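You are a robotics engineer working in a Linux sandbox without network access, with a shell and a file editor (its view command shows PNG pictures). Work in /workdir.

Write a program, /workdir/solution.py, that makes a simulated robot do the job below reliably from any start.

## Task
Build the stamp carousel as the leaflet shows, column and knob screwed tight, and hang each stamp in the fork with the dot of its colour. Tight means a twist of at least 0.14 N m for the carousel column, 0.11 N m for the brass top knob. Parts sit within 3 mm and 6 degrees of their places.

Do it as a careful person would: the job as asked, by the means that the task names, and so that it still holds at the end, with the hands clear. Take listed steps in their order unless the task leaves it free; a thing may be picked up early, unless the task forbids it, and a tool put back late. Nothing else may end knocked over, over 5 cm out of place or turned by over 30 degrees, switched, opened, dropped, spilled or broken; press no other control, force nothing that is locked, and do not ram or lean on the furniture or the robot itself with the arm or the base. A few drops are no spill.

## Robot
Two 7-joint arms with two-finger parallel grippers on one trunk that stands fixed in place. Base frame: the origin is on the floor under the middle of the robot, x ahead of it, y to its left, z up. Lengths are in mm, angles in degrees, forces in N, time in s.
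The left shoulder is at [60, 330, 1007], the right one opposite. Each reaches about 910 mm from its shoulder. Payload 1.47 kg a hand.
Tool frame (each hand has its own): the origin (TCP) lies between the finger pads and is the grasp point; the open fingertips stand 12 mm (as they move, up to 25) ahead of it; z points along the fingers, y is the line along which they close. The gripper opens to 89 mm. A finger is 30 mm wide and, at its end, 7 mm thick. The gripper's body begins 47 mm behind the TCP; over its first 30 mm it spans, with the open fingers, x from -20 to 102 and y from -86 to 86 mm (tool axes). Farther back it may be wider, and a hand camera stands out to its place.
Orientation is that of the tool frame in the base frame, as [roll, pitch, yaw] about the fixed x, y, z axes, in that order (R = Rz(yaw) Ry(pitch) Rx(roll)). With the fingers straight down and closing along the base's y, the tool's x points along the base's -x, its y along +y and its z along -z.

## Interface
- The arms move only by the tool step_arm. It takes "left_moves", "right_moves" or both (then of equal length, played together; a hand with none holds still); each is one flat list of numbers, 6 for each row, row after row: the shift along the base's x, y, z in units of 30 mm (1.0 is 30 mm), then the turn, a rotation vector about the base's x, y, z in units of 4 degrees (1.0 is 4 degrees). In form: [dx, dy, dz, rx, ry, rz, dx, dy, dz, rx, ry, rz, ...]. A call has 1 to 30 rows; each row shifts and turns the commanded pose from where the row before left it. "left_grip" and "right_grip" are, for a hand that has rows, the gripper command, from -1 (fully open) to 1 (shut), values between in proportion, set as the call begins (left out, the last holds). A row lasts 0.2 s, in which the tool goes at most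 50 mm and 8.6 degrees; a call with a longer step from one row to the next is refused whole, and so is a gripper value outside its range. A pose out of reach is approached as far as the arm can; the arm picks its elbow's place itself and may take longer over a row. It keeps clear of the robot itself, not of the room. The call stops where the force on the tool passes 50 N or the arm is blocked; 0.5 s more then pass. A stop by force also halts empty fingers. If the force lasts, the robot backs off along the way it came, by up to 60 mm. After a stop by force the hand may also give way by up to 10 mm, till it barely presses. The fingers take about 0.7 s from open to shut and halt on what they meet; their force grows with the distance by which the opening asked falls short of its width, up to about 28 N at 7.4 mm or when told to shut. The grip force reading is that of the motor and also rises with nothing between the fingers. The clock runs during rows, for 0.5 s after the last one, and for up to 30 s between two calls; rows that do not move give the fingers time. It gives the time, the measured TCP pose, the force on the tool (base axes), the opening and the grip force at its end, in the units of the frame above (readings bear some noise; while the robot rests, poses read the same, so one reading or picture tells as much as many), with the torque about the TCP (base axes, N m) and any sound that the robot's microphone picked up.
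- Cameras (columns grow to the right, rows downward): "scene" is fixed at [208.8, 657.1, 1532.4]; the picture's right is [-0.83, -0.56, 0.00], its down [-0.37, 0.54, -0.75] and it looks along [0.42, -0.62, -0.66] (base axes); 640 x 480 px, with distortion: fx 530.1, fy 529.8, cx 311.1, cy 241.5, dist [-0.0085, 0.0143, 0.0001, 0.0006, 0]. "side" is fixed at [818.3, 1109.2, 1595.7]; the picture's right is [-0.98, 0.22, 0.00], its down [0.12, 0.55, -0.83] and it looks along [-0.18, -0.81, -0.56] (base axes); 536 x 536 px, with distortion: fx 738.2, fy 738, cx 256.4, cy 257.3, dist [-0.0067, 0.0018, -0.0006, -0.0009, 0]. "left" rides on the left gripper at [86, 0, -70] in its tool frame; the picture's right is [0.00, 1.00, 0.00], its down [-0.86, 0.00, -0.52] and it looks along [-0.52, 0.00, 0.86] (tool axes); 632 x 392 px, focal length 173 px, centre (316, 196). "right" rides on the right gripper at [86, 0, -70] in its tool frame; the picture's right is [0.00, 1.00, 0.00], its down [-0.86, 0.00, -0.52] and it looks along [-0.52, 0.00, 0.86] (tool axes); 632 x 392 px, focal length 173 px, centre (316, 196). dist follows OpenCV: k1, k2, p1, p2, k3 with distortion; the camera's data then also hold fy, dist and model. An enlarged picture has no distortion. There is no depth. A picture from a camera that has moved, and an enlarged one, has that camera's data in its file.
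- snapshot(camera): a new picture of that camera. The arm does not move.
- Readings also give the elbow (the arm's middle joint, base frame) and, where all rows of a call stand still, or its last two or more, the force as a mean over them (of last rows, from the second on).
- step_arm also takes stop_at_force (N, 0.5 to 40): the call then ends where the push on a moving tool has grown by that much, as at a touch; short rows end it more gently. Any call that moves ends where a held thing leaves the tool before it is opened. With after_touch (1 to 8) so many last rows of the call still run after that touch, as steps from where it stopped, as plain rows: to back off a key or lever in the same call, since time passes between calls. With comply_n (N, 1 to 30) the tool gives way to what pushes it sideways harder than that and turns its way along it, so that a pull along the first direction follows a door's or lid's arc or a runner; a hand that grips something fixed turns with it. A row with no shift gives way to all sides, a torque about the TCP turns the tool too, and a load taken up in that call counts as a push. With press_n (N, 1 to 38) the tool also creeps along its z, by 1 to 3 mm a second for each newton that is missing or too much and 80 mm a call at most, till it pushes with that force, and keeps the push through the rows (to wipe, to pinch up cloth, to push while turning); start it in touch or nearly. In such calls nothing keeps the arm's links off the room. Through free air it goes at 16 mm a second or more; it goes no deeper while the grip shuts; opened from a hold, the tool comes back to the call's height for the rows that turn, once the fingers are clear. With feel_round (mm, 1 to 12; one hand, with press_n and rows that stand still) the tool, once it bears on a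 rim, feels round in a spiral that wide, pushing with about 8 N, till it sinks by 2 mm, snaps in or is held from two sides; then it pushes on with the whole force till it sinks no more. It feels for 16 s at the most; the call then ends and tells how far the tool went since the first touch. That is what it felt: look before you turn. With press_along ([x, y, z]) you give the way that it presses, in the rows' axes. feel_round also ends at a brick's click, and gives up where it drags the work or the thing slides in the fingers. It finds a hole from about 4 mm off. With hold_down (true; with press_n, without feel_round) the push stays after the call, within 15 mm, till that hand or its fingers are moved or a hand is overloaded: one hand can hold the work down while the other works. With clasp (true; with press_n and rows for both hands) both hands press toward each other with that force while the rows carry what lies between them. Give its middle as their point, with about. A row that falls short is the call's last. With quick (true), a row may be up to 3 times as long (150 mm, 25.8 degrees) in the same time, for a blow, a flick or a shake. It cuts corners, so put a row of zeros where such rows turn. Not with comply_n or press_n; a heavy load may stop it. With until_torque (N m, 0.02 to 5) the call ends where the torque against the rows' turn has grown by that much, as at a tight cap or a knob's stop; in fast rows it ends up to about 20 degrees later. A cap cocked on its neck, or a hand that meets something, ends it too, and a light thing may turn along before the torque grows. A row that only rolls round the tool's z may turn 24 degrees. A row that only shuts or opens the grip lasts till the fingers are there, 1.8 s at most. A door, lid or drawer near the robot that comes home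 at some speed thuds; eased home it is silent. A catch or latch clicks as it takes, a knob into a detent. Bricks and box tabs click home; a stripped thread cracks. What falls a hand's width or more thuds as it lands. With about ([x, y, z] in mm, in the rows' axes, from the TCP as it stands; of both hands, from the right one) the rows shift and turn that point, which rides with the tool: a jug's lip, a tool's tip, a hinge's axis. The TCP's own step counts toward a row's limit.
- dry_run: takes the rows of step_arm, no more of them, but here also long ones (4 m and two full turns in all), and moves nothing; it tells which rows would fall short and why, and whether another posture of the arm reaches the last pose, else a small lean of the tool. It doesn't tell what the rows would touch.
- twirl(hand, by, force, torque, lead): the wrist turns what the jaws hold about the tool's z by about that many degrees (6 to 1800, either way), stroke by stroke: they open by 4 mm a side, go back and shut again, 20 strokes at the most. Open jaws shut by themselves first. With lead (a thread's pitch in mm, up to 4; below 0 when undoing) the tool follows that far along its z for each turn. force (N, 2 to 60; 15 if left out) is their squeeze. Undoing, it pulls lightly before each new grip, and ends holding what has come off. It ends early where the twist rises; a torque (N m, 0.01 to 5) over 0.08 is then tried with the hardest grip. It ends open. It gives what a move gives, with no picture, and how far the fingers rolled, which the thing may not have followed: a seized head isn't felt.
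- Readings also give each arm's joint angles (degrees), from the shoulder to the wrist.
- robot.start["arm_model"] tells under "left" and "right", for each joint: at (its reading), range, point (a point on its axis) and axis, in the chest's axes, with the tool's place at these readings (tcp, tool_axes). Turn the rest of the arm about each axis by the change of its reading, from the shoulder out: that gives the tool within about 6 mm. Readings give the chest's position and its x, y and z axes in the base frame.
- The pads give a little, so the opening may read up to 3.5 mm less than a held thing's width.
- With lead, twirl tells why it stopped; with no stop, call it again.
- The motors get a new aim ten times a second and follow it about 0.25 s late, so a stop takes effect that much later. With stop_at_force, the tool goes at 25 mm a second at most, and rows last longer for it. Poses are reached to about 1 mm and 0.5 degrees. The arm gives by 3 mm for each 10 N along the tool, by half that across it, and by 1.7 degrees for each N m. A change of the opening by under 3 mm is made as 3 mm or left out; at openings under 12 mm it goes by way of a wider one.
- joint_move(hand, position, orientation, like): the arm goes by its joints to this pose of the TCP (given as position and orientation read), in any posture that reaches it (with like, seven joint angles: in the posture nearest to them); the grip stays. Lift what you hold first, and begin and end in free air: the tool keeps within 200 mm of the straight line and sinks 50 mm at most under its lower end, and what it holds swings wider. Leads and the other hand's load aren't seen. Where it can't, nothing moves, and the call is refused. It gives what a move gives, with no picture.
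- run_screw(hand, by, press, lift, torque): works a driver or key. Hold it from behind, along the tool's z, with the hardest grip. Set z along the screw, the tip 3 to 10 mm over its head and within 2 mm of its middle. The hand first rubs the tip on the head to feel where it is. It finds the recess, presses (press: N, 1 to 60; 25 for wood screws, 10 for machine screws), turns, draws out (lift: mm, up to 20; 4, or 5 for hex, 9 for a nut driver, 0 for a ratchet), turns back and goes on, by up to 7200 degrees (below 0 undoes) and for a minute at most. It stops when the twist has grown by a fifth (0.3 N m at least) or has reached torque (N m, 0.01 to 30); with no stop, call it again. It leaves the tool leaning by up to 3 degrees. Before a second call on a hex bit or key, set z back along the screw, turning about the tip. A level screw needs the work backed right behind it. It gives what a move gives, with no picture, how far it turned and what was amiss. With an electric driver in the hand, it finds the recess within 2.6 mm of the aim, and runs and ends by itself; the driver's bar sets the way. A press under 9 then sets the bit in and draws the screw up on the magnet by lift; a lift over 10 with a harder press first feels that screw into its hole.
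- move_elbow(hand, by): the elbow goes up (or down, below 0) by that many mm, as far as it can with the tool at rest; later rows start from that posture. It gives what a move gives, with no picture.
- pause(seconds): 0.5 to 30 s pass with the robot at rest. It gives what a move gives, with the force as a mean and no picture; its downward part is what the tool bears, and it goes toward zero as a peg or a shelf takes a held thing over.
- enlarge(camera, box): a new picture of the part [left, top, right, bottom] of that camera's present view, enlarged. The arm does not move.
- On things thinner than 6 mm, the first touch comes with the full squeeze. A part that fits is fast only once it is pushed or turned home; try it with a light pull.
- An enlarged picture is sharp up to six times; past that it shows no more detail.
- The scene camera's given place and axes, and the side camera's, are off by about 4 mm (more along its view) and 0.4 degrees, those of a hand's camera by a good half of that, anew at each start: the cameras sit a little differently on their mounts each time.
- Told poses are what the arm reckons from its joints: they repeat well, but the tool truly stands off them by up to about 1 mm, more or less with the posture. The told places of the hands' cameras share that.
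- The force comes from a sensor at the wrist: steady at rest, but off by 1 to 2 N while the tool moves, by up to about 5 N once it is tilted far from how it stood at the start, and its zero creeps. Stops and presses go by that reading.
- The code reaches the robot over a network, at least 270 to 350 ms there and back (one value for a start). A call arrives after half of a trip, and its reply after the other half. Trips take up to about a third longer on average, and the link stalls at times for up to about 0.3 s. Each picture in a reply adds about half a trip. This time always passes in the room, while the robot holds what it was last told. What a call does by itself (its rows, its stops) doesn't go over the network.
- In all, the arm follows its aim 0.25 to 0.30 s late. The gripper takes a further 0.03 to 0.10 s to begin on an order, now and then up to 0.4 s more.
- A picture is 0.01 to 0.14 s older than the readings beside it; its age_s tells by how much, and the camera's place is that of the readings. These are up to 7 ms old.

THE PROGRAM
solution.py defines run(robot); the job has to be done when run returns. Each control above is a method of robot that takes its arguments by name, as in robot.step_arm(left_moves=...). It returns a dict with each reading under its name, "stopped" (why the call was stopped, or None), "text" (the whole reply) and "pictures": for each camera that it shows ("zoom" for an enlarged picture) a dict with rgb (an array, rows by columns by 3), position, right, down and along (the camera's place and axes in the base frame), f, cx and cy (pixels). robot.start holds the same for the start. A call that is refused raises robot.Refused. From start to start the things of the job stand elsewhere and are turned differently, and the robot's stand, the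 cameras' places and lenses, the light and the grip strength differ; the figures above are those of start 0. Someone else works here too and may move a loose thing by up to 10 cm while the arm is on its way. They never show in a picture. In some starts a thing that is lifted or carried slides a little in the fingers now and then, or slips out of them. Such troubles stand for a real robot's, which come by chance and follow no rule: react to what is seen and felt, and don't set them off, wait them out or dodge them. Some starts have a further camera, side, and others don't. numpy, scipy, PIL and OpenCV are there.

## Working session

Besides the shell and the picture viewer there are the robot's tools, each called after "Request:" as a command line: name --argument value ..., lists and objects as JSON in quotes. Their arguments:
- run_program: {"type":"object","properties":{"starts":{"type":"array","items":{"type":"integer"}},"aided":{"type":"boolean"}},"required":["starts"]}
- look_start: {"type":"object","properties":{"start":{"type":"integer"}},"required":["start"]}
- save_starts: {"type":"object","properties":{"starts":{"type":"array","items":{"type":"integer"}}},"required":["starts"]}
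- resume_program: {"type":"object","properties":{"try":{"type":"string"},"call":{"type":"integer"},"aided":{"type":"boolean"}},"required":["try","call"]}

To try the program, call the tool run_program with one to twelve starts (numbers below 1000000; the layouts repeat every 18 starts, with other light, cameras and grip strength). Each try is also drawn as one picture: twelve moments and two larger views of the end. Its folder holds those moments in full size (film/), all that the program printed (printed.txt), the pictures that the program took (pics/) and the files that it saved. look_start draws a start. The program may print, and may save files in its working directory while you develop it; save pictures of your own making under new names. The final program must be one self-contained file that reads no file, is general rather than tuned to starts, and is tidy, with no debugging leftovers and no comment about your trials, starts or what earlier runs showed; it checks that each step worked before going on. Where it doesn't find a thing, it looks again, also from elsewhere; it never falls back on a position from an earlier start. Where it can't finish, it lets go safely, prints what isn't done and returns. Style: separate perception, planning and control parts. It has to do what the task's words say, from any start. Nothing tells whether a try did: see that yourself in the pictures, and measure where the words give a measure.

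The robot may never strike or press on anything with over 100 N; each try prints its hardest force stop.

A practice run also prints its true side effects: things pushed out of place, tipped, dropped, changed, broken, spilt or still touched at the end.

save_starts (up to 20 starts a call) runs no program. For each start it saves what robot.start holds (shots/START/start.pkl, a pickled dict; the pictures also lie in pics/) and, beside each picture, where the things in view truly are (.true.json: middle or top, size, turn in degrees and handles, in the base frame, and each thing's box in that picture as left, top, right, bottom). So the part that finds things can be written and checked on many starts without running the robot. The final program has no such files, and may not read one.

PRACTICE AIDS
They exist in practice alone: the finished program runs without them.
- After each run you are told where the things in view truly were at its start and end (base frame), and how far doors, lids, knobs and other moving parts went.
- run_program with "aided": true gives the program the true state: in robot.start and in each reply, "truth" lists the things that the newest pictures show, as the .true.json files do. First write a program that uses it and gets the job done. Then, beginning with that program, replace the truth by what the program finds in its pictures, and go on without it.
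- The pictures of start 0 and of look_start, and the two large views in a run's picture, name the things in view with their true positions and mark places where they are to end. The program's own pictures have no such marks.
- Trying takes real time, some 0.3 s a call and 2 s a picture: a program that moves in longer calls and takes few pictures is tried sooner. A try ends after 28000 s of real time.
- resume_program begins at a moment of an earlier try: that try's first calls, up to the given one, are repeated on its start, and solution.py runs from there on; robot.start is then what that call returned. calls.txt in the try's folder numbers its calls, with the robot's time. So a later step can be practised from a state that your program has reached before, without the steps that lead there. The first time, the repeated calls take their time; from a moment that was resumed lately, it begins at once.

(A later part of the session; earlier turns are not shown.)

```bash
cd /workdir; cat src/p3*
```

```text
# ======================================================================================
# Planning: reach, clearance, routes, viewpoints, grasps and resting spots
# ======================================================================================

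WRIST_BACK, WRIST_ASIDE, UPPER_ARM, FOREARM, REACH = 246.4, 76.0, 297.6, 351.2, 640.0
AMPLE = 30.0                    # clearances are counted up to this
LEANS = (0, 10, 20, 30, 40)
SPINS = np.arange(0, 360, 15)
ENTRY_RING, ENTRY_LIFT = 100.0, 10.0    # where a stamp begins its way into the fork
# What a part can catch on, from the top down: the height over its seat, and how near it must be to pass.
RIMS = {"column": ((14.0, 0.6),), "wheel": ((33.0, 2.3), (22.0, 0.4)), "knob": ((11.0, 0.6),)}


class Crowded(Trouble):
    """No hand can get at a part as things stand."""


class Posture:
    """The arm's shape at a stack of hand poses, with the elbow up."""

    def __init__(self, hand, poses):
        tool = tool_frame(poses)
        along = tool[:, :3, 2]
        flange = tool[:, :3, 3] - WRIST_BACK * along - SHOULDERS[hand]
        forearm = unit(flange * (1, 1, 0)) - 0.05 * UP
        for _ in range(3):
            outward = unit(forearm - dot(forearm, along) * along)
            wrist = flange - WRIST_ASIDE * outward
            span = np.linalg.norm(wrist, axis=1, keepdims=True)
            bend = np.arccos(np.clip((FOREARM ** 2 + span ** 2 - UPPER_ARM ** 2) / (2 * FOREARM * span), -1, 1))
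            pitch = np.arcsin(wrist[:, 2:] / span) - bend - np.radians(12.75)
            level = unit(wrist * (1, 1, 0))
            forearm = level * np.cos(pitch) + UP * np.sin(pitch)
        self.span, self.level, self.forearm, self.wrist = span[:, 0], level, forearm, wrist + SHOULDERS[hand]
        self.wrist_bend = np.degrees(np.arccos(np.clip(dot(forearm, along)[:, 0], -1, 1)))
        self.wrist_roll = np.degrees(np.arccos(np.clip(dot(outward, tool[:, :3, 0])[:, 0], -1, 1)))
        bent_to = unit(along - dot(along, forearm) * forearm)
        overhand = dot(bent_to, level * np.sin(pitch) - UP * np.cos(pitch))[:, 0] > 0.2
        self.regular = (self.wrist_bend > 14) & overhand & (self.span > 280)
        self.reachable = self.regular & (self.span < REACH) & (self.wrist_roll < 150)

    @property
    def strain(self):
        return (2 * ramp(self.span, REACH - 25, REACH) + 2 * ramp(self.wrist_roll, 100, 150)
                + self.wrist_roll / 180 + 2 * ramp(self.wrist_bend, 30, 14))


def bearing(hand, place):
    return np.degrees(np.arctan2(place[1] - SHOULDERS[hand][1], place[0] - SHOULDERS[hand][0]))


def unwound(hand, q):
    """The same pose with its azimuth within half a turn of the arm's own direction."""
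    toward = bearing(hand, q)
    return np.r_[q[:3], toward + wrap(q[3] - toward), q[4]]


def within_reach(hand, poses):
    """The poses drawn toward the shoulder by as much as they lie out of reach."""
    poses = np.array(poses, float)
    for _ in range(3):
        posture = Posture(hand, poses)
        poses[:, :3] -= posture.level * 1.05 * np.maximum(posture.span - REACH, 0)[:, None]
    return poses


def clearance(scene, hand, poses, opening, load=None, without=()):
    """For each pose: the least gap between hand, forearm or load and all that stands about."""
    skin = hand_skin(int(round(opening)))
    if load:
        skin = np.concatenate([skin, carry(load[1], load[0].skin)])
    posture = Posture(hand, poses)
    forearm = posture.wrist[:, None] - posture.forearm[:, None] * np.arange(0, 240, 30)[:, None]
    points = np.concatenate([carry(tool_frame(poses), skin), forearm], 1)
    girth = np.tile(np.r_[np.zeros(len(skin)), np.full(forearm.shape[1], 58.0)], len(poses))
    owner = np.repeat(np.arange(len(poses)), points.shape[1])
    points = points.reshape(-1, 3)
    bottom = points[:, 2] - girth
    gaps = np.minimum(bottom.reshape(len(poses), -1).min(1) - scene.floor(), AMPLE)
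    for part in scene.placed([*without, load and load[0]]):
        corners = carry(part.pose, np.concatenate([solid.corners for solid in part.bulk]))
        low, high = corners.min(0) - AMPLE, corners.max(0) + AMPLE
        near = np.flatnonzero(bottom < high[2])
        for axis in (1, 0):
            along = points[near, axis]
            near = near[(along + girth[near] > low[axis]) & (along - girth[near] < high[axis])]
        if len(near):
            local = carry(inverse(part.pose), points[near])
            np.minimum.at(gaps, owner[near], np.min([s.distance(local) for s in part.bulk], 0) - girth[near])
    wall = (scene.wall() - points[:, 0] - girth).reshape(len(poses), -1).min(1)
    return np.minimum(gaps, wall)


def measure(poses, stride, swing):
    """The length walked along these poses, in steps of so many mm or degrees."""
    steps = np.diff(poses, axis=0)
    lengths = np.maximum(np.linalg.norm(steps[:, :3], axis=1) / stride, np.hypot(steps[:, 3], steps[:, 4]) / swing)
    return np.r_[0, np.cumsum(lengths + 1e-9)]


def resample(poses, walked, stops):
    return np.stack([np.interp(stops, walked, column) for column in np.transpose(poses)], -1)


def plan_route(scene, hand, start, goal, opening, load=None):
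    """Poses from start to goal: up, across and down, where possible over all the loose things."""
    goal = unwound(hand, goal)
    skin = hand_skin(int(round(opening)))
    if load:
        skin = np.concatenate([skin, carry(load[1], load[0].skin)])
    hang = start[2] - carry(tool_frame(start), skin)[:, 2].min()
    is_far = np.linalg.norm(goal[:2] - start[:2]) > 40
    wanted = min(20.0, clearance(scene, hand, np.array([start, goal]), opening, load).min() - 1)
    routes = []
    for rise, inward in itertools.product((0, 25, 50, 80, 120, 170, 230), (0, 90, 180)):
        height = max(start[2], goal[2]) + rise
        above = [np.r_[q[:2], height, q[3:]] for q in (start, goal)]
        middle = shifted((above[0] + above[1]) / 2, (-inward, 0, 0))
        corners = np.array([start, above[0], middle, above[1], goal])
        too_low = max(0.0, scene.tallest_loose(load) + 15 + hang - height) * is_far
        off_table = max(0.0, scene.table_span[0][0] - middle[0]) if load else 0.0
        routes.append((measure(corners, 1, np.inf)[-1] + 4 * (too_low + off_table), corners))
    if not is_far:
        routes.append((0.0, np.array([start, goal])))
    best = (-np.inf, None)
    for _, corners in sorted(routes, key=lambda route: route[0]):
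        walked = measure(corners, 9, 4)
        poses = resample(corners, walked, np.linspace(0, walked[-1], int(walked[-1]) + 3))
        poses[1:-1] = within_reach(hand, poses[1:-1])
        if Posture(hand, poses[1:-1]).regular.all():
            gap = clearance(scene, hand, poses[1:-1], opening, load).min()
            if gap >= wanted:
                return poses
            best = max(best, (gap, poses), key=lambda option: option[0])
    if best[0] < min(4.0, wanted):
        raise Trouble("there is no free way for the %s hand" % hand)
    return best[1]


def has_route(scene, hand, start, goal, load):
    try:
        plan_route(scene, hand, unwound(hand, start), goal, load[0].width, load)
    except Trouble:
        return False
    return True


def plan_viewpoint(scene, hand, view, part, wish, distance, tilts=None, sight=None):
    """A hand pose from which the camera sees the part well, turned much as the wished pose is.

    The sight, if given, is the wished direction of the part in the picture (down, right)."""
    targets = carry(part.pose, np.concatenate([solid.corners[::7] for solid in part.marks]))
    middle = (targets.min(0) + targets.max(0)) / 2
    options = np.array(list(itertools.product(
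        (0, -25, 25, -50, 50, -90, 90, -130, 130), tilts or (wish[4],), (1, 1.2, 1.45, 1.8),
        (-42, -34, -26, -14, 0), (0, -20, 20, -40, 40))), float)
    turn, tilt, far, down, right = options.T
    poses = np.c_[np.zeros((len(options), 3)), wish[3] + turn, tilt]
    eyes = tool_frame(poses) @ CAMERA_MOUNT
    rays = unit(np.c_[np.tan(np.radians(right)), np.tan(np.radians(down)), np.ones(len(options))])
    rays = np.einsum("nij,nj->ni", eyes[:, :3, :3], rays)
    poses[:, :3] = middle - distance * far[:, None] * rays - eyes[:, :3, 3]
    posture = Posture(hand, poses)
    cost = np.abs(turn) / 25 + np.abs(tilt - wish[4]) / 10 + 6 * (far - 1) + posture.strain / 2
    if sight is None:
        cost += 12 * (1 + rays[:, 2]) + np.abs(right) / 20
    else:
        cost += np.hypot(down - sight[0], right - sight[1]) / 10
    order = [k for k in np.argsort(cost) if posture.reachable[k]]
    best = (np.inf, None)
    for first in range(0, len(order), 30):
        batch = order[first:first + 30]
        for k, gap in zip(batch, clearance(scene, hand, poses[batch], view.opening, view.load)):
            if cost[k] >= best[0]:
                return best[1]
            if gap > 15:
                trial = View(view.camera, tool_frame(poses[k]), view.opening, view.load)
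                hidden = 1 - trial.shows(trial.cover(scene, part), targets).mean()
                best = min(best, (cost[k] + 20 * hidden, poses[k]), key=lambda option: option[0])
    if best[1] is None:
        raise Trouble("the %s hand can't get a view of the %s" % (hand, part.name))
    return best[1]


def plan_label_view(scene, hand, view, stamp):
    """A hand pose from which the camera faces one of the stamp's long sides."""
    middle, poses, costs = stamp.place + 10 * UP, [], []
    for side, swing, slope, distance, turn, tilt in itertools.product(
            (-90, 90), (0, -35, 35), (45, 55), (220, 290), range(-120, 121, 30), (0, 20, 35)):
        ray = heading(yaw_of(stamp.pose) + side + swing) * np.cos(np.radians(slope)) + UP * np.sin(np.radians(slope))
        q = np.array([0, 0, 0, bearing(hand, middle) + turn, tilt])
        eye = tool_frame(q) @ CAMERA_MOUNT
        sight = -ray @ eye[:3, :3]
        if sight[2] > 0.65 and -0.7 < sight[1] / sight[2] < 0.05:
            poses.append(shifted(q, middle + distance * ray - eye[:3, 3]))
            costs.append(abs(swing) / 35 + slope / 10 + distance / 70 + abs(turn) / 60 - 4 * sight[2])
    poses = np.array(poses)[np.argsort(costs)]
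    poses = poses[Posture(hand, poses).reachable]
    for q in poses[clearance(scene, hand, poses, view.opening) > 20] if len(poses) else ():
        trial = View(view.camera, tool_frame(q), view.opening)
        if trial.shows(trial.cover(scene, stamp), carry(stamp.pose, stamp.corners)).all():
            return q
    raise Trouble("the %s's label can't be seen" % stamp.name)


def opening_for(part):
    return part.width + 22.0


def hover_for(part):
    """How far over its grasp the hand waits and looks."""
    return 55.0 if part.pose is not None and part.is_fallen else part.height - part.lowest_tip + 28.0


def grasp_frame(part, lean, spin):
    """The part's frame in the tool's, held as deep as the fingertips' lower corner allows."""
    sine, cosine = np.sin(np.radians(lean)), np.cos(np.radians(lean))
    aside = -10 * sine
    depth = FINGERTIP - (part.grip_height - part.lowest_tip - (12 + aside) * sine) / cosine
    tool = tool_frame((0, 0, part.grip_height, spin, lean)) @ frame((-aside, 0, -min(depth, FINGERTIP - 3)))
    return inverse(tool)


def holding_pose(part, pose, grasp):
    """The hand pose that brings the held part to this pose; exact at the point where it joins."""
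    joint = np.array([0, 0, STAMP_HANG - 10 if part.name.endswith("stamp") else 0.0])
    q = tool_pose(pose @ inverse(grasp))
    return shifted(q, carry(pose, joint) - carry(tool_frame(q) @ grasp, joint))


def stage_costs(scene, hand, part, poses, stages, spare=0.0, caution=0.0):
    """The cost of working at each pose, infinite where it can't be done.

    The stages are the shifts from the pose that the hand must reach too. Spare is reach kept in
    reserve, caution the cost of a close shave."""
    cost = (poses[:, 4] / 10) ** 2
    for shift in stages:
        posture = Posture(hand, poses + np.r_[shift, 0, 0])
        cost = cost + np.where(posture.reachable & (posture.span < REACH - spare), posture.strain / len(stages), np.inf)
    for shift in stages:
        alive = np.flatnonzero(np.isfinite(cost))
        if len(alive):
            gaps = clearance(scene, hand, poses[alive] + np.r_[shift, 0, 0], opening_for(part), without=[part])
            tightness = 4 * ramp(gaps, 20, 0) / len(stages) + caution * ramp(gaps, 7, 1)
            cost[alive] += np.where(gaps > 1.0 + spare / 8, tightness, np.inf)
    return cost


def grasp_costs(scene, hand, part, pose, stages, leans, **options):
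    """stage_costs for each lean (rows) and spin (columns) of the hand on the part at this pose."""
    cost = np.full((len(LEANS), len(SPINS)), np.inf)
    for row, lean in enumerate(LEANS):
        if lean in leans:
            poses = np.array([tool_pose(pose @ inverse(grasp_frame(part, lean, spin))) for spin in SPINS])
            cost[row] = stage_costs(scene, hand, part, poses, stages, **options)
    return cost


def table_costs(scene, hand, part, pose, spare=0.0):
    return grasp_costs(scene, hand, part, pose, [0 * UP, hover_for(part) * UP], LEANS, spare=spare, caution=25)


def entry_shift(scene, seat):
    """From a stamp's seat to where it begins its way in."""
    return unit((seat[:3, 3] - scene.wheel.place) * (1, 1, 0)) * (ENTRY_RING - FORK_RING) + ENTRY_LIFT * UP


def seat_costs(scene, hand, part):
    seat = scene.seat(part)
    if part in scene.stamps:
        stages = [0 * UP, entry_shift(scene, seat), entry_shift(scene, seat) + 55 * UP, 35 * UP]
        return grasp_costs(scene, hand, part, seat, stages, LEANS[:4])
    stages = [0 * UP, (RIMS[part.name][0][0] + 12) * UP]
    return grasp_costs(scene, hand, part, seat, stages, LEANS[:3] if part is scene.wheel else (0,))


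def room(scene, part, spots):
    """For each spot on the table: how far it is from the other things, and from where stamps will hang."""
    gaps = [np.linalg.norm((spots - scene.foot.place)[..., :2], axis=-1) - 105,
            -carry(inverse(frame(scene.leaflet.place, yaw_of(scene.leaflet.pose))), spots)[..., 0]]
    for other in scene.placed(without=[part, scene.leaflet]):
        gaps += [np.linalg.norm((spots - point)[..., :2], axis=-1) - other.radius
                 for point in carry(other.pose, other.spine)]
    return np.min(gaps, 0)


def free_spots(scene, part, near):
    """Places for the part amid the others, where the table surely is; the nearest come first."""
    low, high = scene.table_span
    spots = np.array(list(itertools.product(np.arange(low[0], high[0], 22), np.arange(low[1], high[1], 22), [TABLE])))
    spots = spots[room(scene, part, spots) > part.radius + 25]
    return spots[np.argsort(np.linalg.norm((spots - near)[:, :2], axis=1))]


class Transfer:
    """One carry: which hand takes the part how, and the pose at which it lets go."""

    def __init__(self, hand, grasp, target, is_final=False):
        self.hand, self.grasp, self.target, self.is_final = hand, grasp, target, is_final


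def turn_table(first, second):
    """Costs of two works with one grasp, by (lean, spin at the first, turn of the part between)."""
    return np.stack([first + np.roll(second, -k, 1) for k in range(len(SPINS))], -1)


def cheapest(costs, hands):
    """(cost, hand, lean, spin, turn) of the least entry among the hands' turn tables."""
    index = np.unravel_index(np.argmin(costs), costs.shape)
    return costs[index], hands[index[0]], LEANS[index[1]], SPINS[index[2]], SPINS[index[3]]


def plan_transfer(scene, part, turn_costs, bias, keep_off=None):
    """The next carry of a part: to its seat if one grasp does for both ends, else to a spot between.

    turn_costs rates each turn of the part on its seat, bias each (hand, lean, spin). With keep_off,
    the part only has to get away from that thing."""
    hands = list(SHOULDERS)
    takes = [table_costs(scene, hand, part, part.pose) + bias[k] for k, hand in enumerate(hands)]
    best = (np.inf, None)
    spots = free_spots(scene, part, scene.foot.place)
    if keep_off:
        spots = spots[np.linalg.norm(spots - keep_off.spot, axis=1) > 125 + part.radius]
    else:
        seat = scene.seat(part)
        puts = [seat_costs(scene, hand, part) for hand in hands]
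        cost, hand, lean, spin, turn = cheapest(np.array(list(map(turn_table, takes, puts))) + turn_costs, hands)
        best = (cost, Transfer(hand, grasp_frame(part, lean, spin), seat @ frame(yaw=turn), True))
    usable = 0
    for spot in spots:
        if best[0] < 18 + usable / 3 or usable == 30:
            break
        leaves = [table_costs(scene, hand, part, frame(spot), spare=8.0) for hand in hands]
        costs = np.array(list(map(turn_table, takes, leaves)))
        if not keep_off:
            onward = np.array(list(map(turn_table, puts, leaves))).min((0, 1, 2))
            costs = costs + np.min([np.roll(onward, k) + turn_costs[k] for k in range(len(SPINS))], 0)
        cost, hand, lean, spin, turn = cheapest(costs, hands)
        usable += np.isfinite(cost)
        if cost + 14 < best[0]:
            best = (cost + 14, Transfer(hand, grasp_frame(part, lean, spin), frame(spot, turn)))
    if not np.isfinite(best[0]):
        raise Crowded("no grasp can bring the %s to its place" % part.name)
    return best[1]


def rests(scene, hand, load, tilt, spots):
    """Some poses, at the first of these spots that will do, for putting down the load with the hand at this tilt."""
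    part, grasp = load
    tool = tool_frame((0, 0, 0, 0, tilt))
    bottom = carry(tool @ grasp, part.corners)[:, 2].min()
    drop = max(0.0, bottom + 1 - carry(tool, hand_skin(int(part.width)))[:, 2].min())
    stance = frame((drop - bottom) * UP - carry(tool @ grasp, part.balance * UP) * (1, 1, 0)) @ tool @ grasp
    turns, found = np.array([frame(yaw=azimuth) @ stance for azimuth in SPINS]), []
    for rank, spot in enumerate(spots if drop < 6 else ()):
        targets = frame(spot) @ turns
        poses = np.array([tool_pose(target @ inverse(grasp)) for target in targets])
        costs = stage_costs(scene, hand, part, poses, [0 * UP, 60 * UP], 8.0, 10) + np.sqrt(rank) / 2
        costs[room(scene, part, carry(targets, part.spine)).min(1) < part.radius + 15] = np.inf
        found += [(costs[k], targets[k]) for k in np.argsort(costs)[::3] if np.isfinite(costs[k])]
        if len(found) > 40:
            break
    return [target for _, target in sorted(found, key=lambda option: option[0])]


def plan_rest(scene, hand, q, load):
    """A pose on the table near the hand at which it can put down its load, upright if possible."""
    for tilt in (tool_pose(inverse(load[1]))[4], q[4]):
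        for target in rests(scene, hand, load, tilt, free_spots(scene, load[0], q[:3])):
            return target
    raise Trouble("there is no room to put down the " + load[0].name)


def lying_grasps(scene, part):
    """(cost, hand, hand pose) for each way to take a fallen part across its axis."""
    middle, along = carry(part.pose, part.balance * UP), np.degrees(np.arctan2(part.pose[1, 2], part.pose[0, 2]))
    azimuths = SPINS[::2] if part.is_upside_down else (along, along + 180)
    options = np.array(list(itertools.product(azimuths, range(-45, 71, 5), (0, 4, 8), (4, 6, 9))), float)
    azimuth, tilt, aside, depth = options.T
    poses = np.c_[np.zeros((len(options), 3)), azimuth, tilt]
    held = np.c_[-np.sign(tilt) * aside, 0 * aside, FINGERTIP - depth]
    poses[:, :3] = middle - np.einsum("nij,nj->ni", tool_frame(poses)[:, :3, :3], held)
    skin, found = carry(tool_frame(poses), hand_skin(int(part.width))), []
    for hand in SHOULDERS:
        costs = stage_costs(scene, hand, part, poses, [0 * UP, hover_for(part) * UP], caution=10) + aside / 4 + 24 / depth
        costs[skin[..., 2].min(1) < TABLE + 1.5] = np.inf
        best = costs.reshape(-1, 9).argmin(1) + np.arange(0, len(costs), 9)
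        found += [(costs[k], hand, poses[k]) for k in best if np.isfinite(costs[k])]
    return found


def lying_transfers(scene, part, hand, q, tilt, spots):
    """The carries in which the hand takes a fallen part at this pose and puts it down at this tilt."""
    load = part, inverse(tool_frame(q)) @ part.pose
    for target in rests(scene, hand, load, tilt, spots):
        if has_route(scene, hand, raised(q, 40), raised(holding_pose(part, target, load[1]), 30), load):
            yield Transfer(hand, load[1], target)


def plan_tipping(scene, part, doubt):
    """A carry in which the hand tips a fallen part upright, or onto its side if it is upside down; or None."""
    options = []
    for cost, hand, q in lying_grasps(scene, part):
        tips = (-70, 70) if part.is_upside_down else (np.sign(heading(q[3]) @ part.pose[:3, 2]) * lean_of(part.pose),)
        options += [(cost + ((q[4] + tip) / 10) ** 2 + doubt(), hand, q, q[4] + tip) for tip in tips if -50 < q[4] + tip < 76]
    for _, hand, q, tilt in sorted(options, key=lambda option: option[0])[:8]:
        for plan in lying_transfers(scene, part, hand, q, tilt, free_spots(scene, part, part.place)):
            return plan
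    return None


def plan_righting(scene, part, doubt):
    """The next carry of a fallen part: tipping it up, or else laying it where that can be done."""
    plan, spots = plan_tipping(scene, part, doubt), free_spots(scene, part, part.place)
    if plan:
        return plan
    spots = spots[np.argsort(-room(scene, part, spots))][::3]
    for _, hand, q in sorted(lying_grasps(scene, part), key=lambda option: option[0] + doubt())[:4]:
        for plan in itertools.islice(lying_transfers(scene, part, hand, q, q[4], spots), 12):
            fallen, part.pose = part.pose, plan.target
            onward, part.pose = plan_tipping(scene, part, doubt), fallen
            if onward:
                return plan
    raise Crowded("the fallen %s can't be stood up" % part.name)


def plan_retake(scene, part, doubt):
    """The hand and the grasp for a part that is on the carousel, but not as it should be."""
    hands = list(SHOULDERS)
    costs = np.array([seat_costs(scene, hand, part) for hand in hands])[..., None]
    cost, hand, lean, spin, _ = cheapest(costs + doubt(costs.shape), hands)
    if not np.isfinite(cost):
        raise Crowded("no hand can get at the " + part.name)
    return hand, grasp_frame(part, lean, spin) @ frame(yaw=yaw_of(part.pose) - yaw_of(scene.seat(part)))


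def wheel_turn_costs(scene):
    """For each turn of the wheel on the column: how awkward the stamps' carries would then be."""
    bare = Scene()
    bare.leaflet.pose, bare.wheel.pose, bare.is_surveyed = scene.leaflet.pose, scene.seat(scene.wheel), True
    bare.forks, total = {COLOURS[0]: 0.0}, np.zeros(len(SPINS))
    takes = {stamp: [table_costs(bare, hand, stamp, stamp.pose) for hand in SHOULDERS]
             for stamp in scene.stamps if stamp.pose is not None}
    for k, direction in enumerate(SPINS):
        bare.forks[COLOURS[0]] = direction
        puts = np.array([seat_costs(bare, hand, bare.stamps[0]) for hand in SHOULDERS])
        for stamp in takes:
            turn = (k - int(scene.forks[stamp.paint] // 15)) % len(SPINS)
            total[turn] += min((puts + takes[stamp]).min(), puts.min() + 16, 40)
    return (total - total.min()) / 3


def plan_upright(scene, part, hand_now):
    """The hand, and its upright pose on the part's axis, from which it can turn the part both ways."""
    options = []
    for hand in SHOULDERS:
        q = tool_pose(part.pose @ inverse(grasp_frame(part, 0, 0)))
        q[3:] = bearing(hand, q), 0.0
        poses = np.array([q + (0, 0, 0, turn, 0) for turn in range(-135, 136, 45)])
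        cost = stage_costs(scene, hand, part, poses, [0 * UP]).max()
        options.append((cost + 5 * (hand != hand_now), hand, q))
    cost, hand, q = min(options, key=lambda option: option[0])
    if not np.isfinite(cost):
        raise Trouble("no hand can stand upright over the " + part.name)
    return hand, q


class PegSearch:
    """Where a peg may stand from its measured place, given the spots at which the part has caught.

    The gaps tell for each rim, from the top down, how near the part must be to pass it."""

    def __init__(self, gaps):
        self.gaps, self.spots = gaps, grid(3.5, 0.125)
        distance = np.linalg.norm(self.spots, axis=1)
        self.belief = np.exp(-(distance / 0.6) ** 2 / 2) + 0.06 * np.exp(-(distance / 1.4) ** 2 / 2)

    def best_offset(self):
        side = int(np.sqrt(len(self.spots)))
        chance = cv2.GaussianBlur(self.belief.reshape(side, side), (0, 0), 0.7 * self.gaps[-1] / 0.125)
        return self.spots[chance.argmax()]

    def note_catch(self, offset, rim):
        distance = np.linalg.norm((self.spots - offset)[:, :2], axis=1)
        passes = [0.02 + 0.93 * ramp(distance, 1.25 * gap + 0.1, 0.75 * gap - 0.1) for gap in self.gaps]
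        self.belief *= np.prod(passes[:rim] + [1 - passes[rim]], 0)
        self.belief /= self.belief.max()
```

```bash
cd /workdir; cat src/p4*; sed -n 1,300p src/p5*
```

```text
# ======================================================================================
# Control: one arm's moves, grips and pictures
# ======================================================================================

STILL = [0.0] * 6
SIDE_STIFFNESS = 6.7            # N for each mm that the arm gives across the tool


class Arm:
    def __init__(self, robot, hand, readings):
        self.robot, self.hand, self.readings = robot, hand, readings
        self.camera = Camera()
        self.load = None        # (part, its frame in the tool's) while something is held
        self.grip_width = 0.0   # the opening with which it is held
        self.aim = self.tool    # the commanded pose, from which the rows count
        model = robot.start["arm_model"][hand]
        self.roll_sense = np.sign(np.dot(model["axis"][6], model["tool_axes"][2]))

    def call(self, control, **arguments):
        try:
            reply = getattr(self.robot, control)(**arguments)
        except self.robot.Refused as refusal:
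            raise Trouble("%s was refused: %s" % (control, refusal))
        self.readings.update(reply)
        return reply

    def reading(self, name):
        return np.array(self.readings[self.hand + "_" + name], float)

    @property
    def opening(self):
        return float(self.reading("width"))

    @property
    def tool(self):
        roll, pitch, yaw = self.reading("orientation")
        return frame(self.reading("position"), yaw, pitch, roll)

    @property
    def q(self):
        """The hand's commanded pose, with the azimuth on the turn that the wrist's last joint is on."""
        q = tool_pose(self.aim)
        guess = bearing(self.hand, q) - self.roll_sense * self.reading("joint angles")[6]
        q[3] = guess + wrap(q[3] - guess)
        return q

    @property
    def view(self):
        return View(self.camera, self.tool, self.opening, self.load)

    def twist(self):
        """The torque on the tool about its own z."""
        return float(self.reading("wrist_torque") @ self.tool[:3, 2])

    def play(self, poses, rests=2, **options):
        """Go through the poses, one a row. Returns why the move was stopped, or None."""
        tools = np.concatenate([self.aim[None], tool_frame(poses)])
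        turns = Rotation.from_matrix(tools[1:, :3, :3] @ tools[:-1, :3, :3].transpose(0, 2, 1))
        rows = np.c_[np.diff(tools[:, :3, 3], axis=0) / 30, turns.as_rotvec(degrees=True) / 4].tolist()
        rows += [STILL] * rests
        for first in range(0, len(rows), 30):
            moves = {self.hand + "_moves": [value for row in rows[first:first + 30] for value in row]}
            stopped = self.call("step_arm", **moves, **options)["stopped"]
            if stopped:
                break
        # Single readings scatter more than the arm strays, so they correct the aim only in part.
        error = inverse(tools[-1]) @ self.tool
        error = np.r_[error[:3, 3], Rotation.from_matrix(error[:3, :3]).as_rotvec(degrees=True)]
        is_astray = stopped or np.linalg.norm(error[:3]) > 3 or np.linalg.norm(error[3:]) > 2
        self.aim = self.tool if is_astray else tools[-1] @ nudge(error * (0.3 if rests == 2 else 0))
        self.check_load()
        return stopped

    def check_load(self):
        """Fingers that have closed further have lost the part, or hold a thinner piece of it higher up."""
        if not self.load or self.opening > self.grip_width - 5:
            return
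        (part, grasp), self.grip_width = self.load, self.opening
        if self.opening > 3 and lean_of(self.tool @ grasp) < 30:
            self.load = part, grasp @ frame(-part.sinkage(self.opening) * UP)
            raise Trouble("the %s slid far in the fingers" % part.name)
        below = on_table(carry(self.tool @ grasp, part.balance * UP))
        self.load, part.pose, part.is_lost = None, frame(below, yaw_of(self.tool @ grasp)), True
        raise Trouble("the %s slipped out of the fingers" % part.name)

    def follow(self, route, stride=36.0):
        """Go along a route in free air, starting and ending softly."""
        walked = measure(route, stride, 7.0)
        count = int(np.ceil(walked[-1] + 1.5))
        pace = np.minimum(np.minimum(np.arange(1, count + 1), np.arange(count, 0, -1)) / 2.3, 1)
        stopped = self.play(resample(route, walked, walked[-1] * np.cumsum(pace) / pace.sum()))
        if stopped or np.linalg.norm(self.q[:3] - route[-1][:3]) > 6 or abs(wrap(self.q[3] - route[-1][3])) > 4:
            raise Trouble("the %s hand did not get there (%s)" % (self.hand, stopped))

    def line(self, goal, stride):
        start = self.q
        goal = np.r_[goal[:3], start[3] + wrap(goal[3] - start[3]), goal[4]]
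        return np.linspace(start, goal, int(measure(np.array([start, goal]), stride, 5.0)[-1]) + 2)

    def move(self, goal, stride=20.0):
        self.follow(self.line(goal, stride), stride)

    def rise(self, height, stride=20.0):
        self.move(within_reach(self.hand, [raised(self.q, height)])[0], stride)

    def feel(self, goal, force=3.0, stride=1.0):
        """Move in a straight line until something is touched. Returns whether it was."""
        line = self.line(goal, stride)
        if not self.play(line[1:], rests=1, stop_at_force=force):
            return False
        way = unit(line[-1, :3] - line[0, :3])
        self.aim = tool_frame(shifted(np.r_[line[0, :3], line[-1, 3:]], way * (way @ (self.q[:3] - line[0, :3]))))
        return True

    def sink(self, height, free_force):
        """Lower the hand to this height, or as far as it goes, giving way to what pushes it sideways."""
        for _ in range(5):
            if not self.feel(np.r_[self.q[:2], height - 2.5, self.q[3:]], 3.0, 1.2) or self.q[2] < height + 1.5:
                return
            push = (self.reading("force") - free_force) * (1, 1, 0)
            self.play([shifted(self.q, push / SIDE_STIFFNESS)])

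    def set_fingers(self, opening):
        command = float(np.clip(1 - 2 * opening / 89, -1, 1))
        self.call("step_arm", **{self.hand + "_moves": STILL, self.hand + "_grip": command})

    def open(self, opening):
        self.load = None
        if abs(self.opening - opening) > 3:
            self.set_fingers(opening)

    def twirl(self, **arguments):
        reply = self.call("twirl", hand=self.hand, **arguments)
        self.aim = self.tool
        return reply

    @property
    def is_tangled(self):
        return np.abs(self.reading("joint angles")[[0, 2, 4]]).max() > 85

    def untangle(self):
        """Bring the arm's joints back toward the middle of their ranges; the hand must be in free air."""
        if self.is_tangled:
            easy = self.reading("joint angles") * (0, 0, 0, 1, 0, 1, 0)
            easy[0] = bearing(self.hand, self.q)
            self.call("joint_move", hand=self.hand, position=self.reading("position").tolist(),
                      orientation=self.reading("orientation").tolist(), like=easy.tolist())
            self.aim = self.tool

    def picture(self, points=None, box=None):
        """A picture enlarged on these points or on a box of the camera's view, else the whole view."""
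        if points is not None:
            pixels = self.view.project(points)
            low, high = np.clip(pixels.min(0) - 6, 0, PICTURE), np.clip(pixels.max(0) + 6, 0, PICTURE)
            half = np.array(PICTURE) / 2 * max(((high - low) / PICTURE).max(), 1 / 6)
            middle = np.clip((low + high) / 2, half, PICTURE - half)
            box = np.r_[middle - half, middle + half].round()
        if box is None:
            data = self.call("snapshot", camera=self.hand)["pictures"][self.hand]
        else:
            data = self.call("enlarge", camera=self.hand, box=[int(edge) for edge in box])["pictures"]["zoom"]
        self.check_load()
        return Picture(self.camera, data, self.opening, self.load)


# ======================================================================================
# The job
# ======================================================================================

SURVEY = {"right": [(470, -60, 1120, 0, 35), (450, -330, 1120, 0, 35)],
          "left": [(450, 330, 1120, 0, 35), (470, 60, 1120, 0, 35)]}
SECOND_SURVEY = {"right": [(560, -230, 1120, 0, 35), (370, -130, 1120, 0, 35), (400, -470, 1120, 0, 35)],
                 "left": [(400, 470, 1120, 0, 35), (370, 130, 1120, 0, 35), (560, 230, 1120, 0, 35)]}
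SURVEY_BOX = (96, 0, 536, 273)
PARKED = {"left": (400, 500, 1130, 25, 0), "right": (400, -500, 1130, -25, 0)}
# For calibrating: the hand's turn and tilt, the distance, and where in the picture the foot shall lie.
FOOT_VIEWS = ((0, 30, 270, (-14, 20)), (0, 30, 370, (-26, -20)), (-110, 0, 270, None), (-60, 0, 235, None),
              (0, 0, 270, (0, 0)), (60, 0, 235, (0, 0)), (110, 0, 270, None))
# The thread's lead, how high over its seat the part stands when put on, and the twist that counts as tight.
THREADS = {"column": (1.25, 5.5, 0.14), "knob": (1.0, 6.0, 0.11)}


def extent(part, pose, margin=0.0):
    """Points that span a part at this pose, for framing a picture."""
    corners = carry(pose, np.concatenate([solid.corners for solid in part.marks]))
    return np.concatenate([corners + margin * heading(angle) for angle in (0, 90, 180, 270)])


class Job:
    def __init__(self, robot):
        readings = dict(robot.start)
        self.arms = {hand: Arm(robot, hand, readings) for hand in SHOULDERS}
        self.arm = None
        self.scene = Scene()
        self.uncalibrated = list(SHOULDERS)
        self.chance = np.random.default_rng(0)
        self.unhung = list(self.scene.stamps)
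        self.is_troubled = False
        self.failures = 0       # in the step at hand; plans are varied the more, the more there were

    # ---- getting about ----

    def travel(self, goal):
        arm = self.arm
        route = plan_route(self.scene, arm.hand, arm.q, np.asarray(goal, float), arm.opening, arm.load)
        arm.follow(route, 28.0 if arm.load else 36.0)

    def park(self):
        if self.arm:
            self.travel(PARKED[self.arm.hand])
            self.arm.untangle()
            self.arm = None

    def use(self, hand):
        """One arm works at a time; the other waits at its side."""
        if self.arm is not self.arms[hand] or self.arm.is_tangled:
            self.park()
            self.arm = self.arms[hand]
        return self.arm

    def nearest_arm(self, part):
        spans = {hand: np.linalg.norm(part.place - SHOULDERS[hand]) - 80 * (self.arms[hand] is self.arm)
                 for hand in SHOULDERS}
        return self.use(min(spans, key=spans.get))

    def this_arm_first(self, hands):
        return sorted(hands, key=lambda hand: self.arms[hand] is not self.arm)

    # ---- finding and measuring ----

    def survey(self, poses):
        pictures = []
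        for hand in self.this_arm_first(poses):
            arm = self.use(hand)
            for q in poses[hand]:
                self.travel(q)
                pictures.append(arm.picture(box=SURVEY_BOX))
            if hand in self.uncalibrated:
                learn_table_tint(pictures[-len(poses[hand]):])
        return pictures

    def get_ready(self):
        """Find the leaflet and the foot, and on the foot how each hand's camera sits on its mount."""
        scene = self.scene
        for hand in self.this_arm_first(SHOULDERS):
            self.use(hand).rise(1130 - self.arm.q[2])
        pictures = self.survey(SECOND_SURVEY if self.failures % 2 else SURVEY)
        scene.leaflet.pose = scene.foot.pose = None
        scene.leaflet.pose = find_leaflet(scene, pictures)
        scene.foot.pose = find_foot_roughly(scene, pictures)
        if scene.leaflet.pose is None or scene.foot.pose is None:
            raise Trouble("the leaflet or the foot was not found")
        for hand in self.this_arm_first(self.uncalibrated):
            self.calibrate(hand)

    def calibrate(self, hand):
        arm, scene, pictures = self.use(hand), self.scene, []
        for turn, tilt, distance, sight in FOOT_VIEWS:
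            wish = (0, 0, 0, bearing(hand, scene.foot.place) + turn, tilt)
            self.travel(plan_viewpoint(scene, hand, arm.view, scene.foot, wish, distance, sight=sight))
            pictures.append(arm.picture(extent(scene.foot, scene.foot.pose, 14)))
        if not calibrate_camera(scene, pictures):
            raise Trouble("the %s camera's views of the foot don't agree" % hand)
        self.uncalibrated.remove(hand)

    def take_stock(self):
        """Find all the parts, before any hand goes low."""
        scene, pictures = self.scene, []
        for poses in (SURVEY, SECOND_SURVEY):
            missing = [part for part in scene.parts if part.pose is None]
            pictures += self.survey(poses) if missing else []
            for part in missing:
                self.look_for(part, pictures, WORK_AREA)
        if scene.column.pose is None:
            self.find(scene.column)
        places = [part.place for part in scene.placed(without=[scene.leaflet])]
        scene.table_span, scene.is_surveyed = (np.min(places, 0), np.max(places, 0)), True

    def look_for(self, part, pictures, area, stances=(UPRIGHT,), least=None):
        """Look for a part in an area of the table, and note what is seen of it."""
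        found = [find_resting(self.scene, part, pictures, area, stance) for stance in stances]
        score, pose = max(found, key=lambda option: option[0] + 0.08 * (option is found[0]))
        if score < (least or part.least_clarity):
            return False
        self.note(part, pose, pictures)
        return True

    def note(self, part, pose, pictures):
        """Take over a new pose, keeping track of the label's side and the forks' colours."""
        scene, before = self.scene, part.pose
        if part in scene.stamps and lean_of(pose) > 30:
            part.label = 0.0
        elif part in scene.stamps:
            if before is not None and abs(wrap(yaw_of(pose) - yaw_of(before))) > 90:
                pose = pose @ frame(yaw=180)
            if before is None or part.is_lost or part.mismatch(pose) > 16:
                part.label = 0.0
            part.label += label_evidence(scene, part, pictures, pose)
            if part.label < 0:
                pose, part.label = pose @ frame(yaw=180), -part.label
        if part is scene.wheel:
            pose = read_dots(scene, pictures, pose)
        if before is not None and (part.mounted or part is scene.foot):
            for other in scene.placed():
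                if other in scene.stamps and other.mounted:
                    other.pose = pose @ inverse(before) @ other.pose
                elif other is not part and (other.mounted or other is scene.foot):
                    other.pose = frame(pose[:3, 3] - before[:3, 3]) @ other.pose
        part.pose, part.is_lost = pose, False

    def look_at(self, part, distance, margin, wish):
        """A picture of a part from a good viewpoint, with the hand turned about as wished."""
        arm = self.arm
        tilts = None if arm.load else (0, 15, 30)
        self.travel(plan_viewpoint(self.scene, arm.hand, arm.view, part, wish, distance, tilts))
        return arm.picture(extent(part, part.pose, margin))

    def look_from_two_sides(self, part, distance, margin):
        arm = self.nearest_arm(part)
        arm.open(89)
        toward = bearing(arm.hand, part.place) + self.chance.uniform(-12, 12)
        turns = (-40, 40) if arm.q[3] < toward else (40, -40)
        return [self.look_at(part, distance, margin, (0, 0, 0, toward + turn, 15)) for turn in turns]

    def look_round(self, part, radius):
        """Look for a part, standing or fallen, within a radius of where it is believed to be."""
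        part.is_lost = True
        pictures = self.look_from_two_sides(part, 200 + radius, radius + part.height / 2)
        return self.look_for(part, pictures, around(part.spot, radius), [UPRIGHT, *part.falls])

    def find(self, part):
        """Look for a part round where it was, then all over the table."""
        pictures = []
        if part.pose is not None and self.look_round(part, 130):
            return
        for poses in (SURVEY, SECOND_SURVEY):
            part.is_lost = True
            pictures += self.survey(poses)
            if self.look_for(part, pictures, WORK_AREA, [UPRIGHT, *part.falls], 0.35) and self.look_round(part, 30):
                return
        part.is_lost = True
        raise Trouble("the %s was not found" % part.name)

    def read_label(self, stamp):
        """Look at a stamp's long side until it is clear which one bears the label."""
        for _ in range(2):
            if stamp.label <= 0.5 and not stamp.is_fallen:
                arm = self.nearest_arm(stamp)
                self.travel(plan_label_view(self.scene, arm.hand, arm.view, stamp))
                if not self.look_for(stamp, [arm.picture(extent(stamp, stamp.pose, 25))], around(stamp.place, 15)):
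                    self.find(stamp)

    def gone_neighbours(self, part):
        """The loose things round a part that are in plain view and not where they were."""
        scene, picture = self.scene, self.arm.picture()
        return [other for other in scene.placed(without=[part, scene.leaflet])
                if not other.mounted and not other.is_lost and np.linalg.norm(other.spot - part.spot) < 190
                and has_gone(scene, other, picture)]

    def measure_load(self):
        """See how the part sits in the fingers now."""
        arm = self.arm
        part, grasp = arm.load
        score, grasp = find_in_fingers(self.scene, arm.picture(extent(part, arm.tool @ grasp, 12)))
        if score > 0.25:
            arm.load = (part, grasp)

    def measure_carousel(self, wish):
        """Measure the topmost piece of the carousel from close by; the rest goes along with it."""
        scene = self.scene
        base = scene.wheel if scene.wheel.mounted else scene.column if scene.column.mounted else scene.foot
        distance = {scene.foot: 190, scene.column: 210, scene.wheel: 150}[base]
        pictures = [self.look_at(base, distance, 12, wish + (0, 0, 0, turn, 0)) for turn in (40, -40)]
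        self.note_carousel(base, pictures)

    def note_carousel(self, base, pictures):
        yaws = range(-28, 29, 4) if base is self.scene.wheel else (0,)
        score, pose = find_near(self.scene, base, pictures, base.pose, 7, yaws)
        if score < base.least_clarity:
            self.scene.foot.is_lost = True
            raise Trouble("the %s is not where it was" % base.name)
        self.note(base, pose, pictures)

    def feel_top(self, part):
        """How high over its seat the column, the wheel or the knob is felt to be; None if it isn't there."""
        scene, believed = self.scene, part.pose
        highest = RIMS[part.name][0][0] if part.is_lost else 0.0
        part.pose = scene.seat(part) @ frame(highest * UP)
        try:
            hand, q = plan_upright(scene, part, self.arm.hand if self.arm else None)
            arm, q[2] = self.use(hand), scene.seat(part)[2, 3] + part.height + FINGERTIP
            self.travel(within_reach(hand, [raised(q, highest + 14)])[0])
            arm.open(15 if part is scene.wheel else 0)
            arm.move(raised(q, highest + 10))
            is_there = arm.feel(raised(q, -5), 2.5)
            height = arm.q[2] - q[2] if is_there else None
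            arm.rise(20)
        finally:
            part.pose = believed
        return height

    def review(self):
        """Look at the carousel from above. Notes the stamps that don't hang where they belong."""
        scene = self.scene
        pictures = self.look_from_two_sides(scene.wheel, 190, 45)
        self.note_carousel(scene.wheel, pictures)
        self.unhung = []
        for stamp in scene.stamps:
            seat = scene.seat(stamp)
            if stamp.mounted or stamp.is_lost:
                below = frame(on_table(seat[:3, 3])) if stamp.mounted else stamp.pose
                stamp.mounted = True
                score, pose = find_near(scene, stamp, pictures, seat, 16)
                stamp.mounted, stamp.is_lost = score > 0.35, score <= 0.35
                stamp.pose = pose if stamp.mounted else below
            if not stamp.mounted or np.linalg.norm(stamp.place - seat[:3, 3]) > 2.3:
                self.unhung.append(stamp)

    # ---- taking and putting ----

    def grip(self, part, grasp):
        """From over the part, go down and shut the fingers on it."""
        arm = self.arm
        goal = holding_pose(part, part.pose, grasp)
        arm.move(raised(goal, hover_for(part) - 20))
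        if arm.feel(goal, 4.0, 4.0):
            mishap = "the fingers met something on the way to the " + part.name
        else:
            arm.play([goal])
            grasp = inverse(arm.tool) @ part.pose
            arm.set_fingers(0)
            mishap = abs(arm.opening - part.width) > 3.5 and "the grip on the %s failed" % part.name
        if mishap:
            arm.open(opening_for(part))
            arm.move(raised(goal, hover_for(part)))
            part.is_lost = not part.mounted
            raise Trouble(mishap)
        arm.load, arm.grip_width = (part, frame((0, -carry(grasp, part.balance * UP)[1], 0)) @ grasp), arm.opening
        part.pose, part.mounted = None, False

    def pick(self, part, plan, checked):
        """Take the part. Returns False, with the hand empty, if things stand otherwise than planned."""
        arm, planned = self.use(plan.hand), part.pose
        arm.open(opening_for(part))
        self.travel(raised(holding_pose(part, planned, plan.grasp), hover_for(part)))
        moved = [other for other in self.gone_neighbours(part) if other not in checked]
        if not self.look_for(part, [arm.picture(extent(part, planned, 14))], around(part.spot, 12), [part.stance()]):
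            moved.append(part)
        for other in moved:
            checked.add(other)
            self.find(other)
        if moved or part.mismatch(planned) > 6:
            return False
        self.grip(part, plan.grasp)
        arm.rise(25, 12.0)
        self.measure_load()
        return True

    def release(self):
        """Open the fingers, note where the part stays, and rise clear of it."""
        arm = self.arm
        part, grasp = arm.load
        part.pose = arm.tool @ grasp
```

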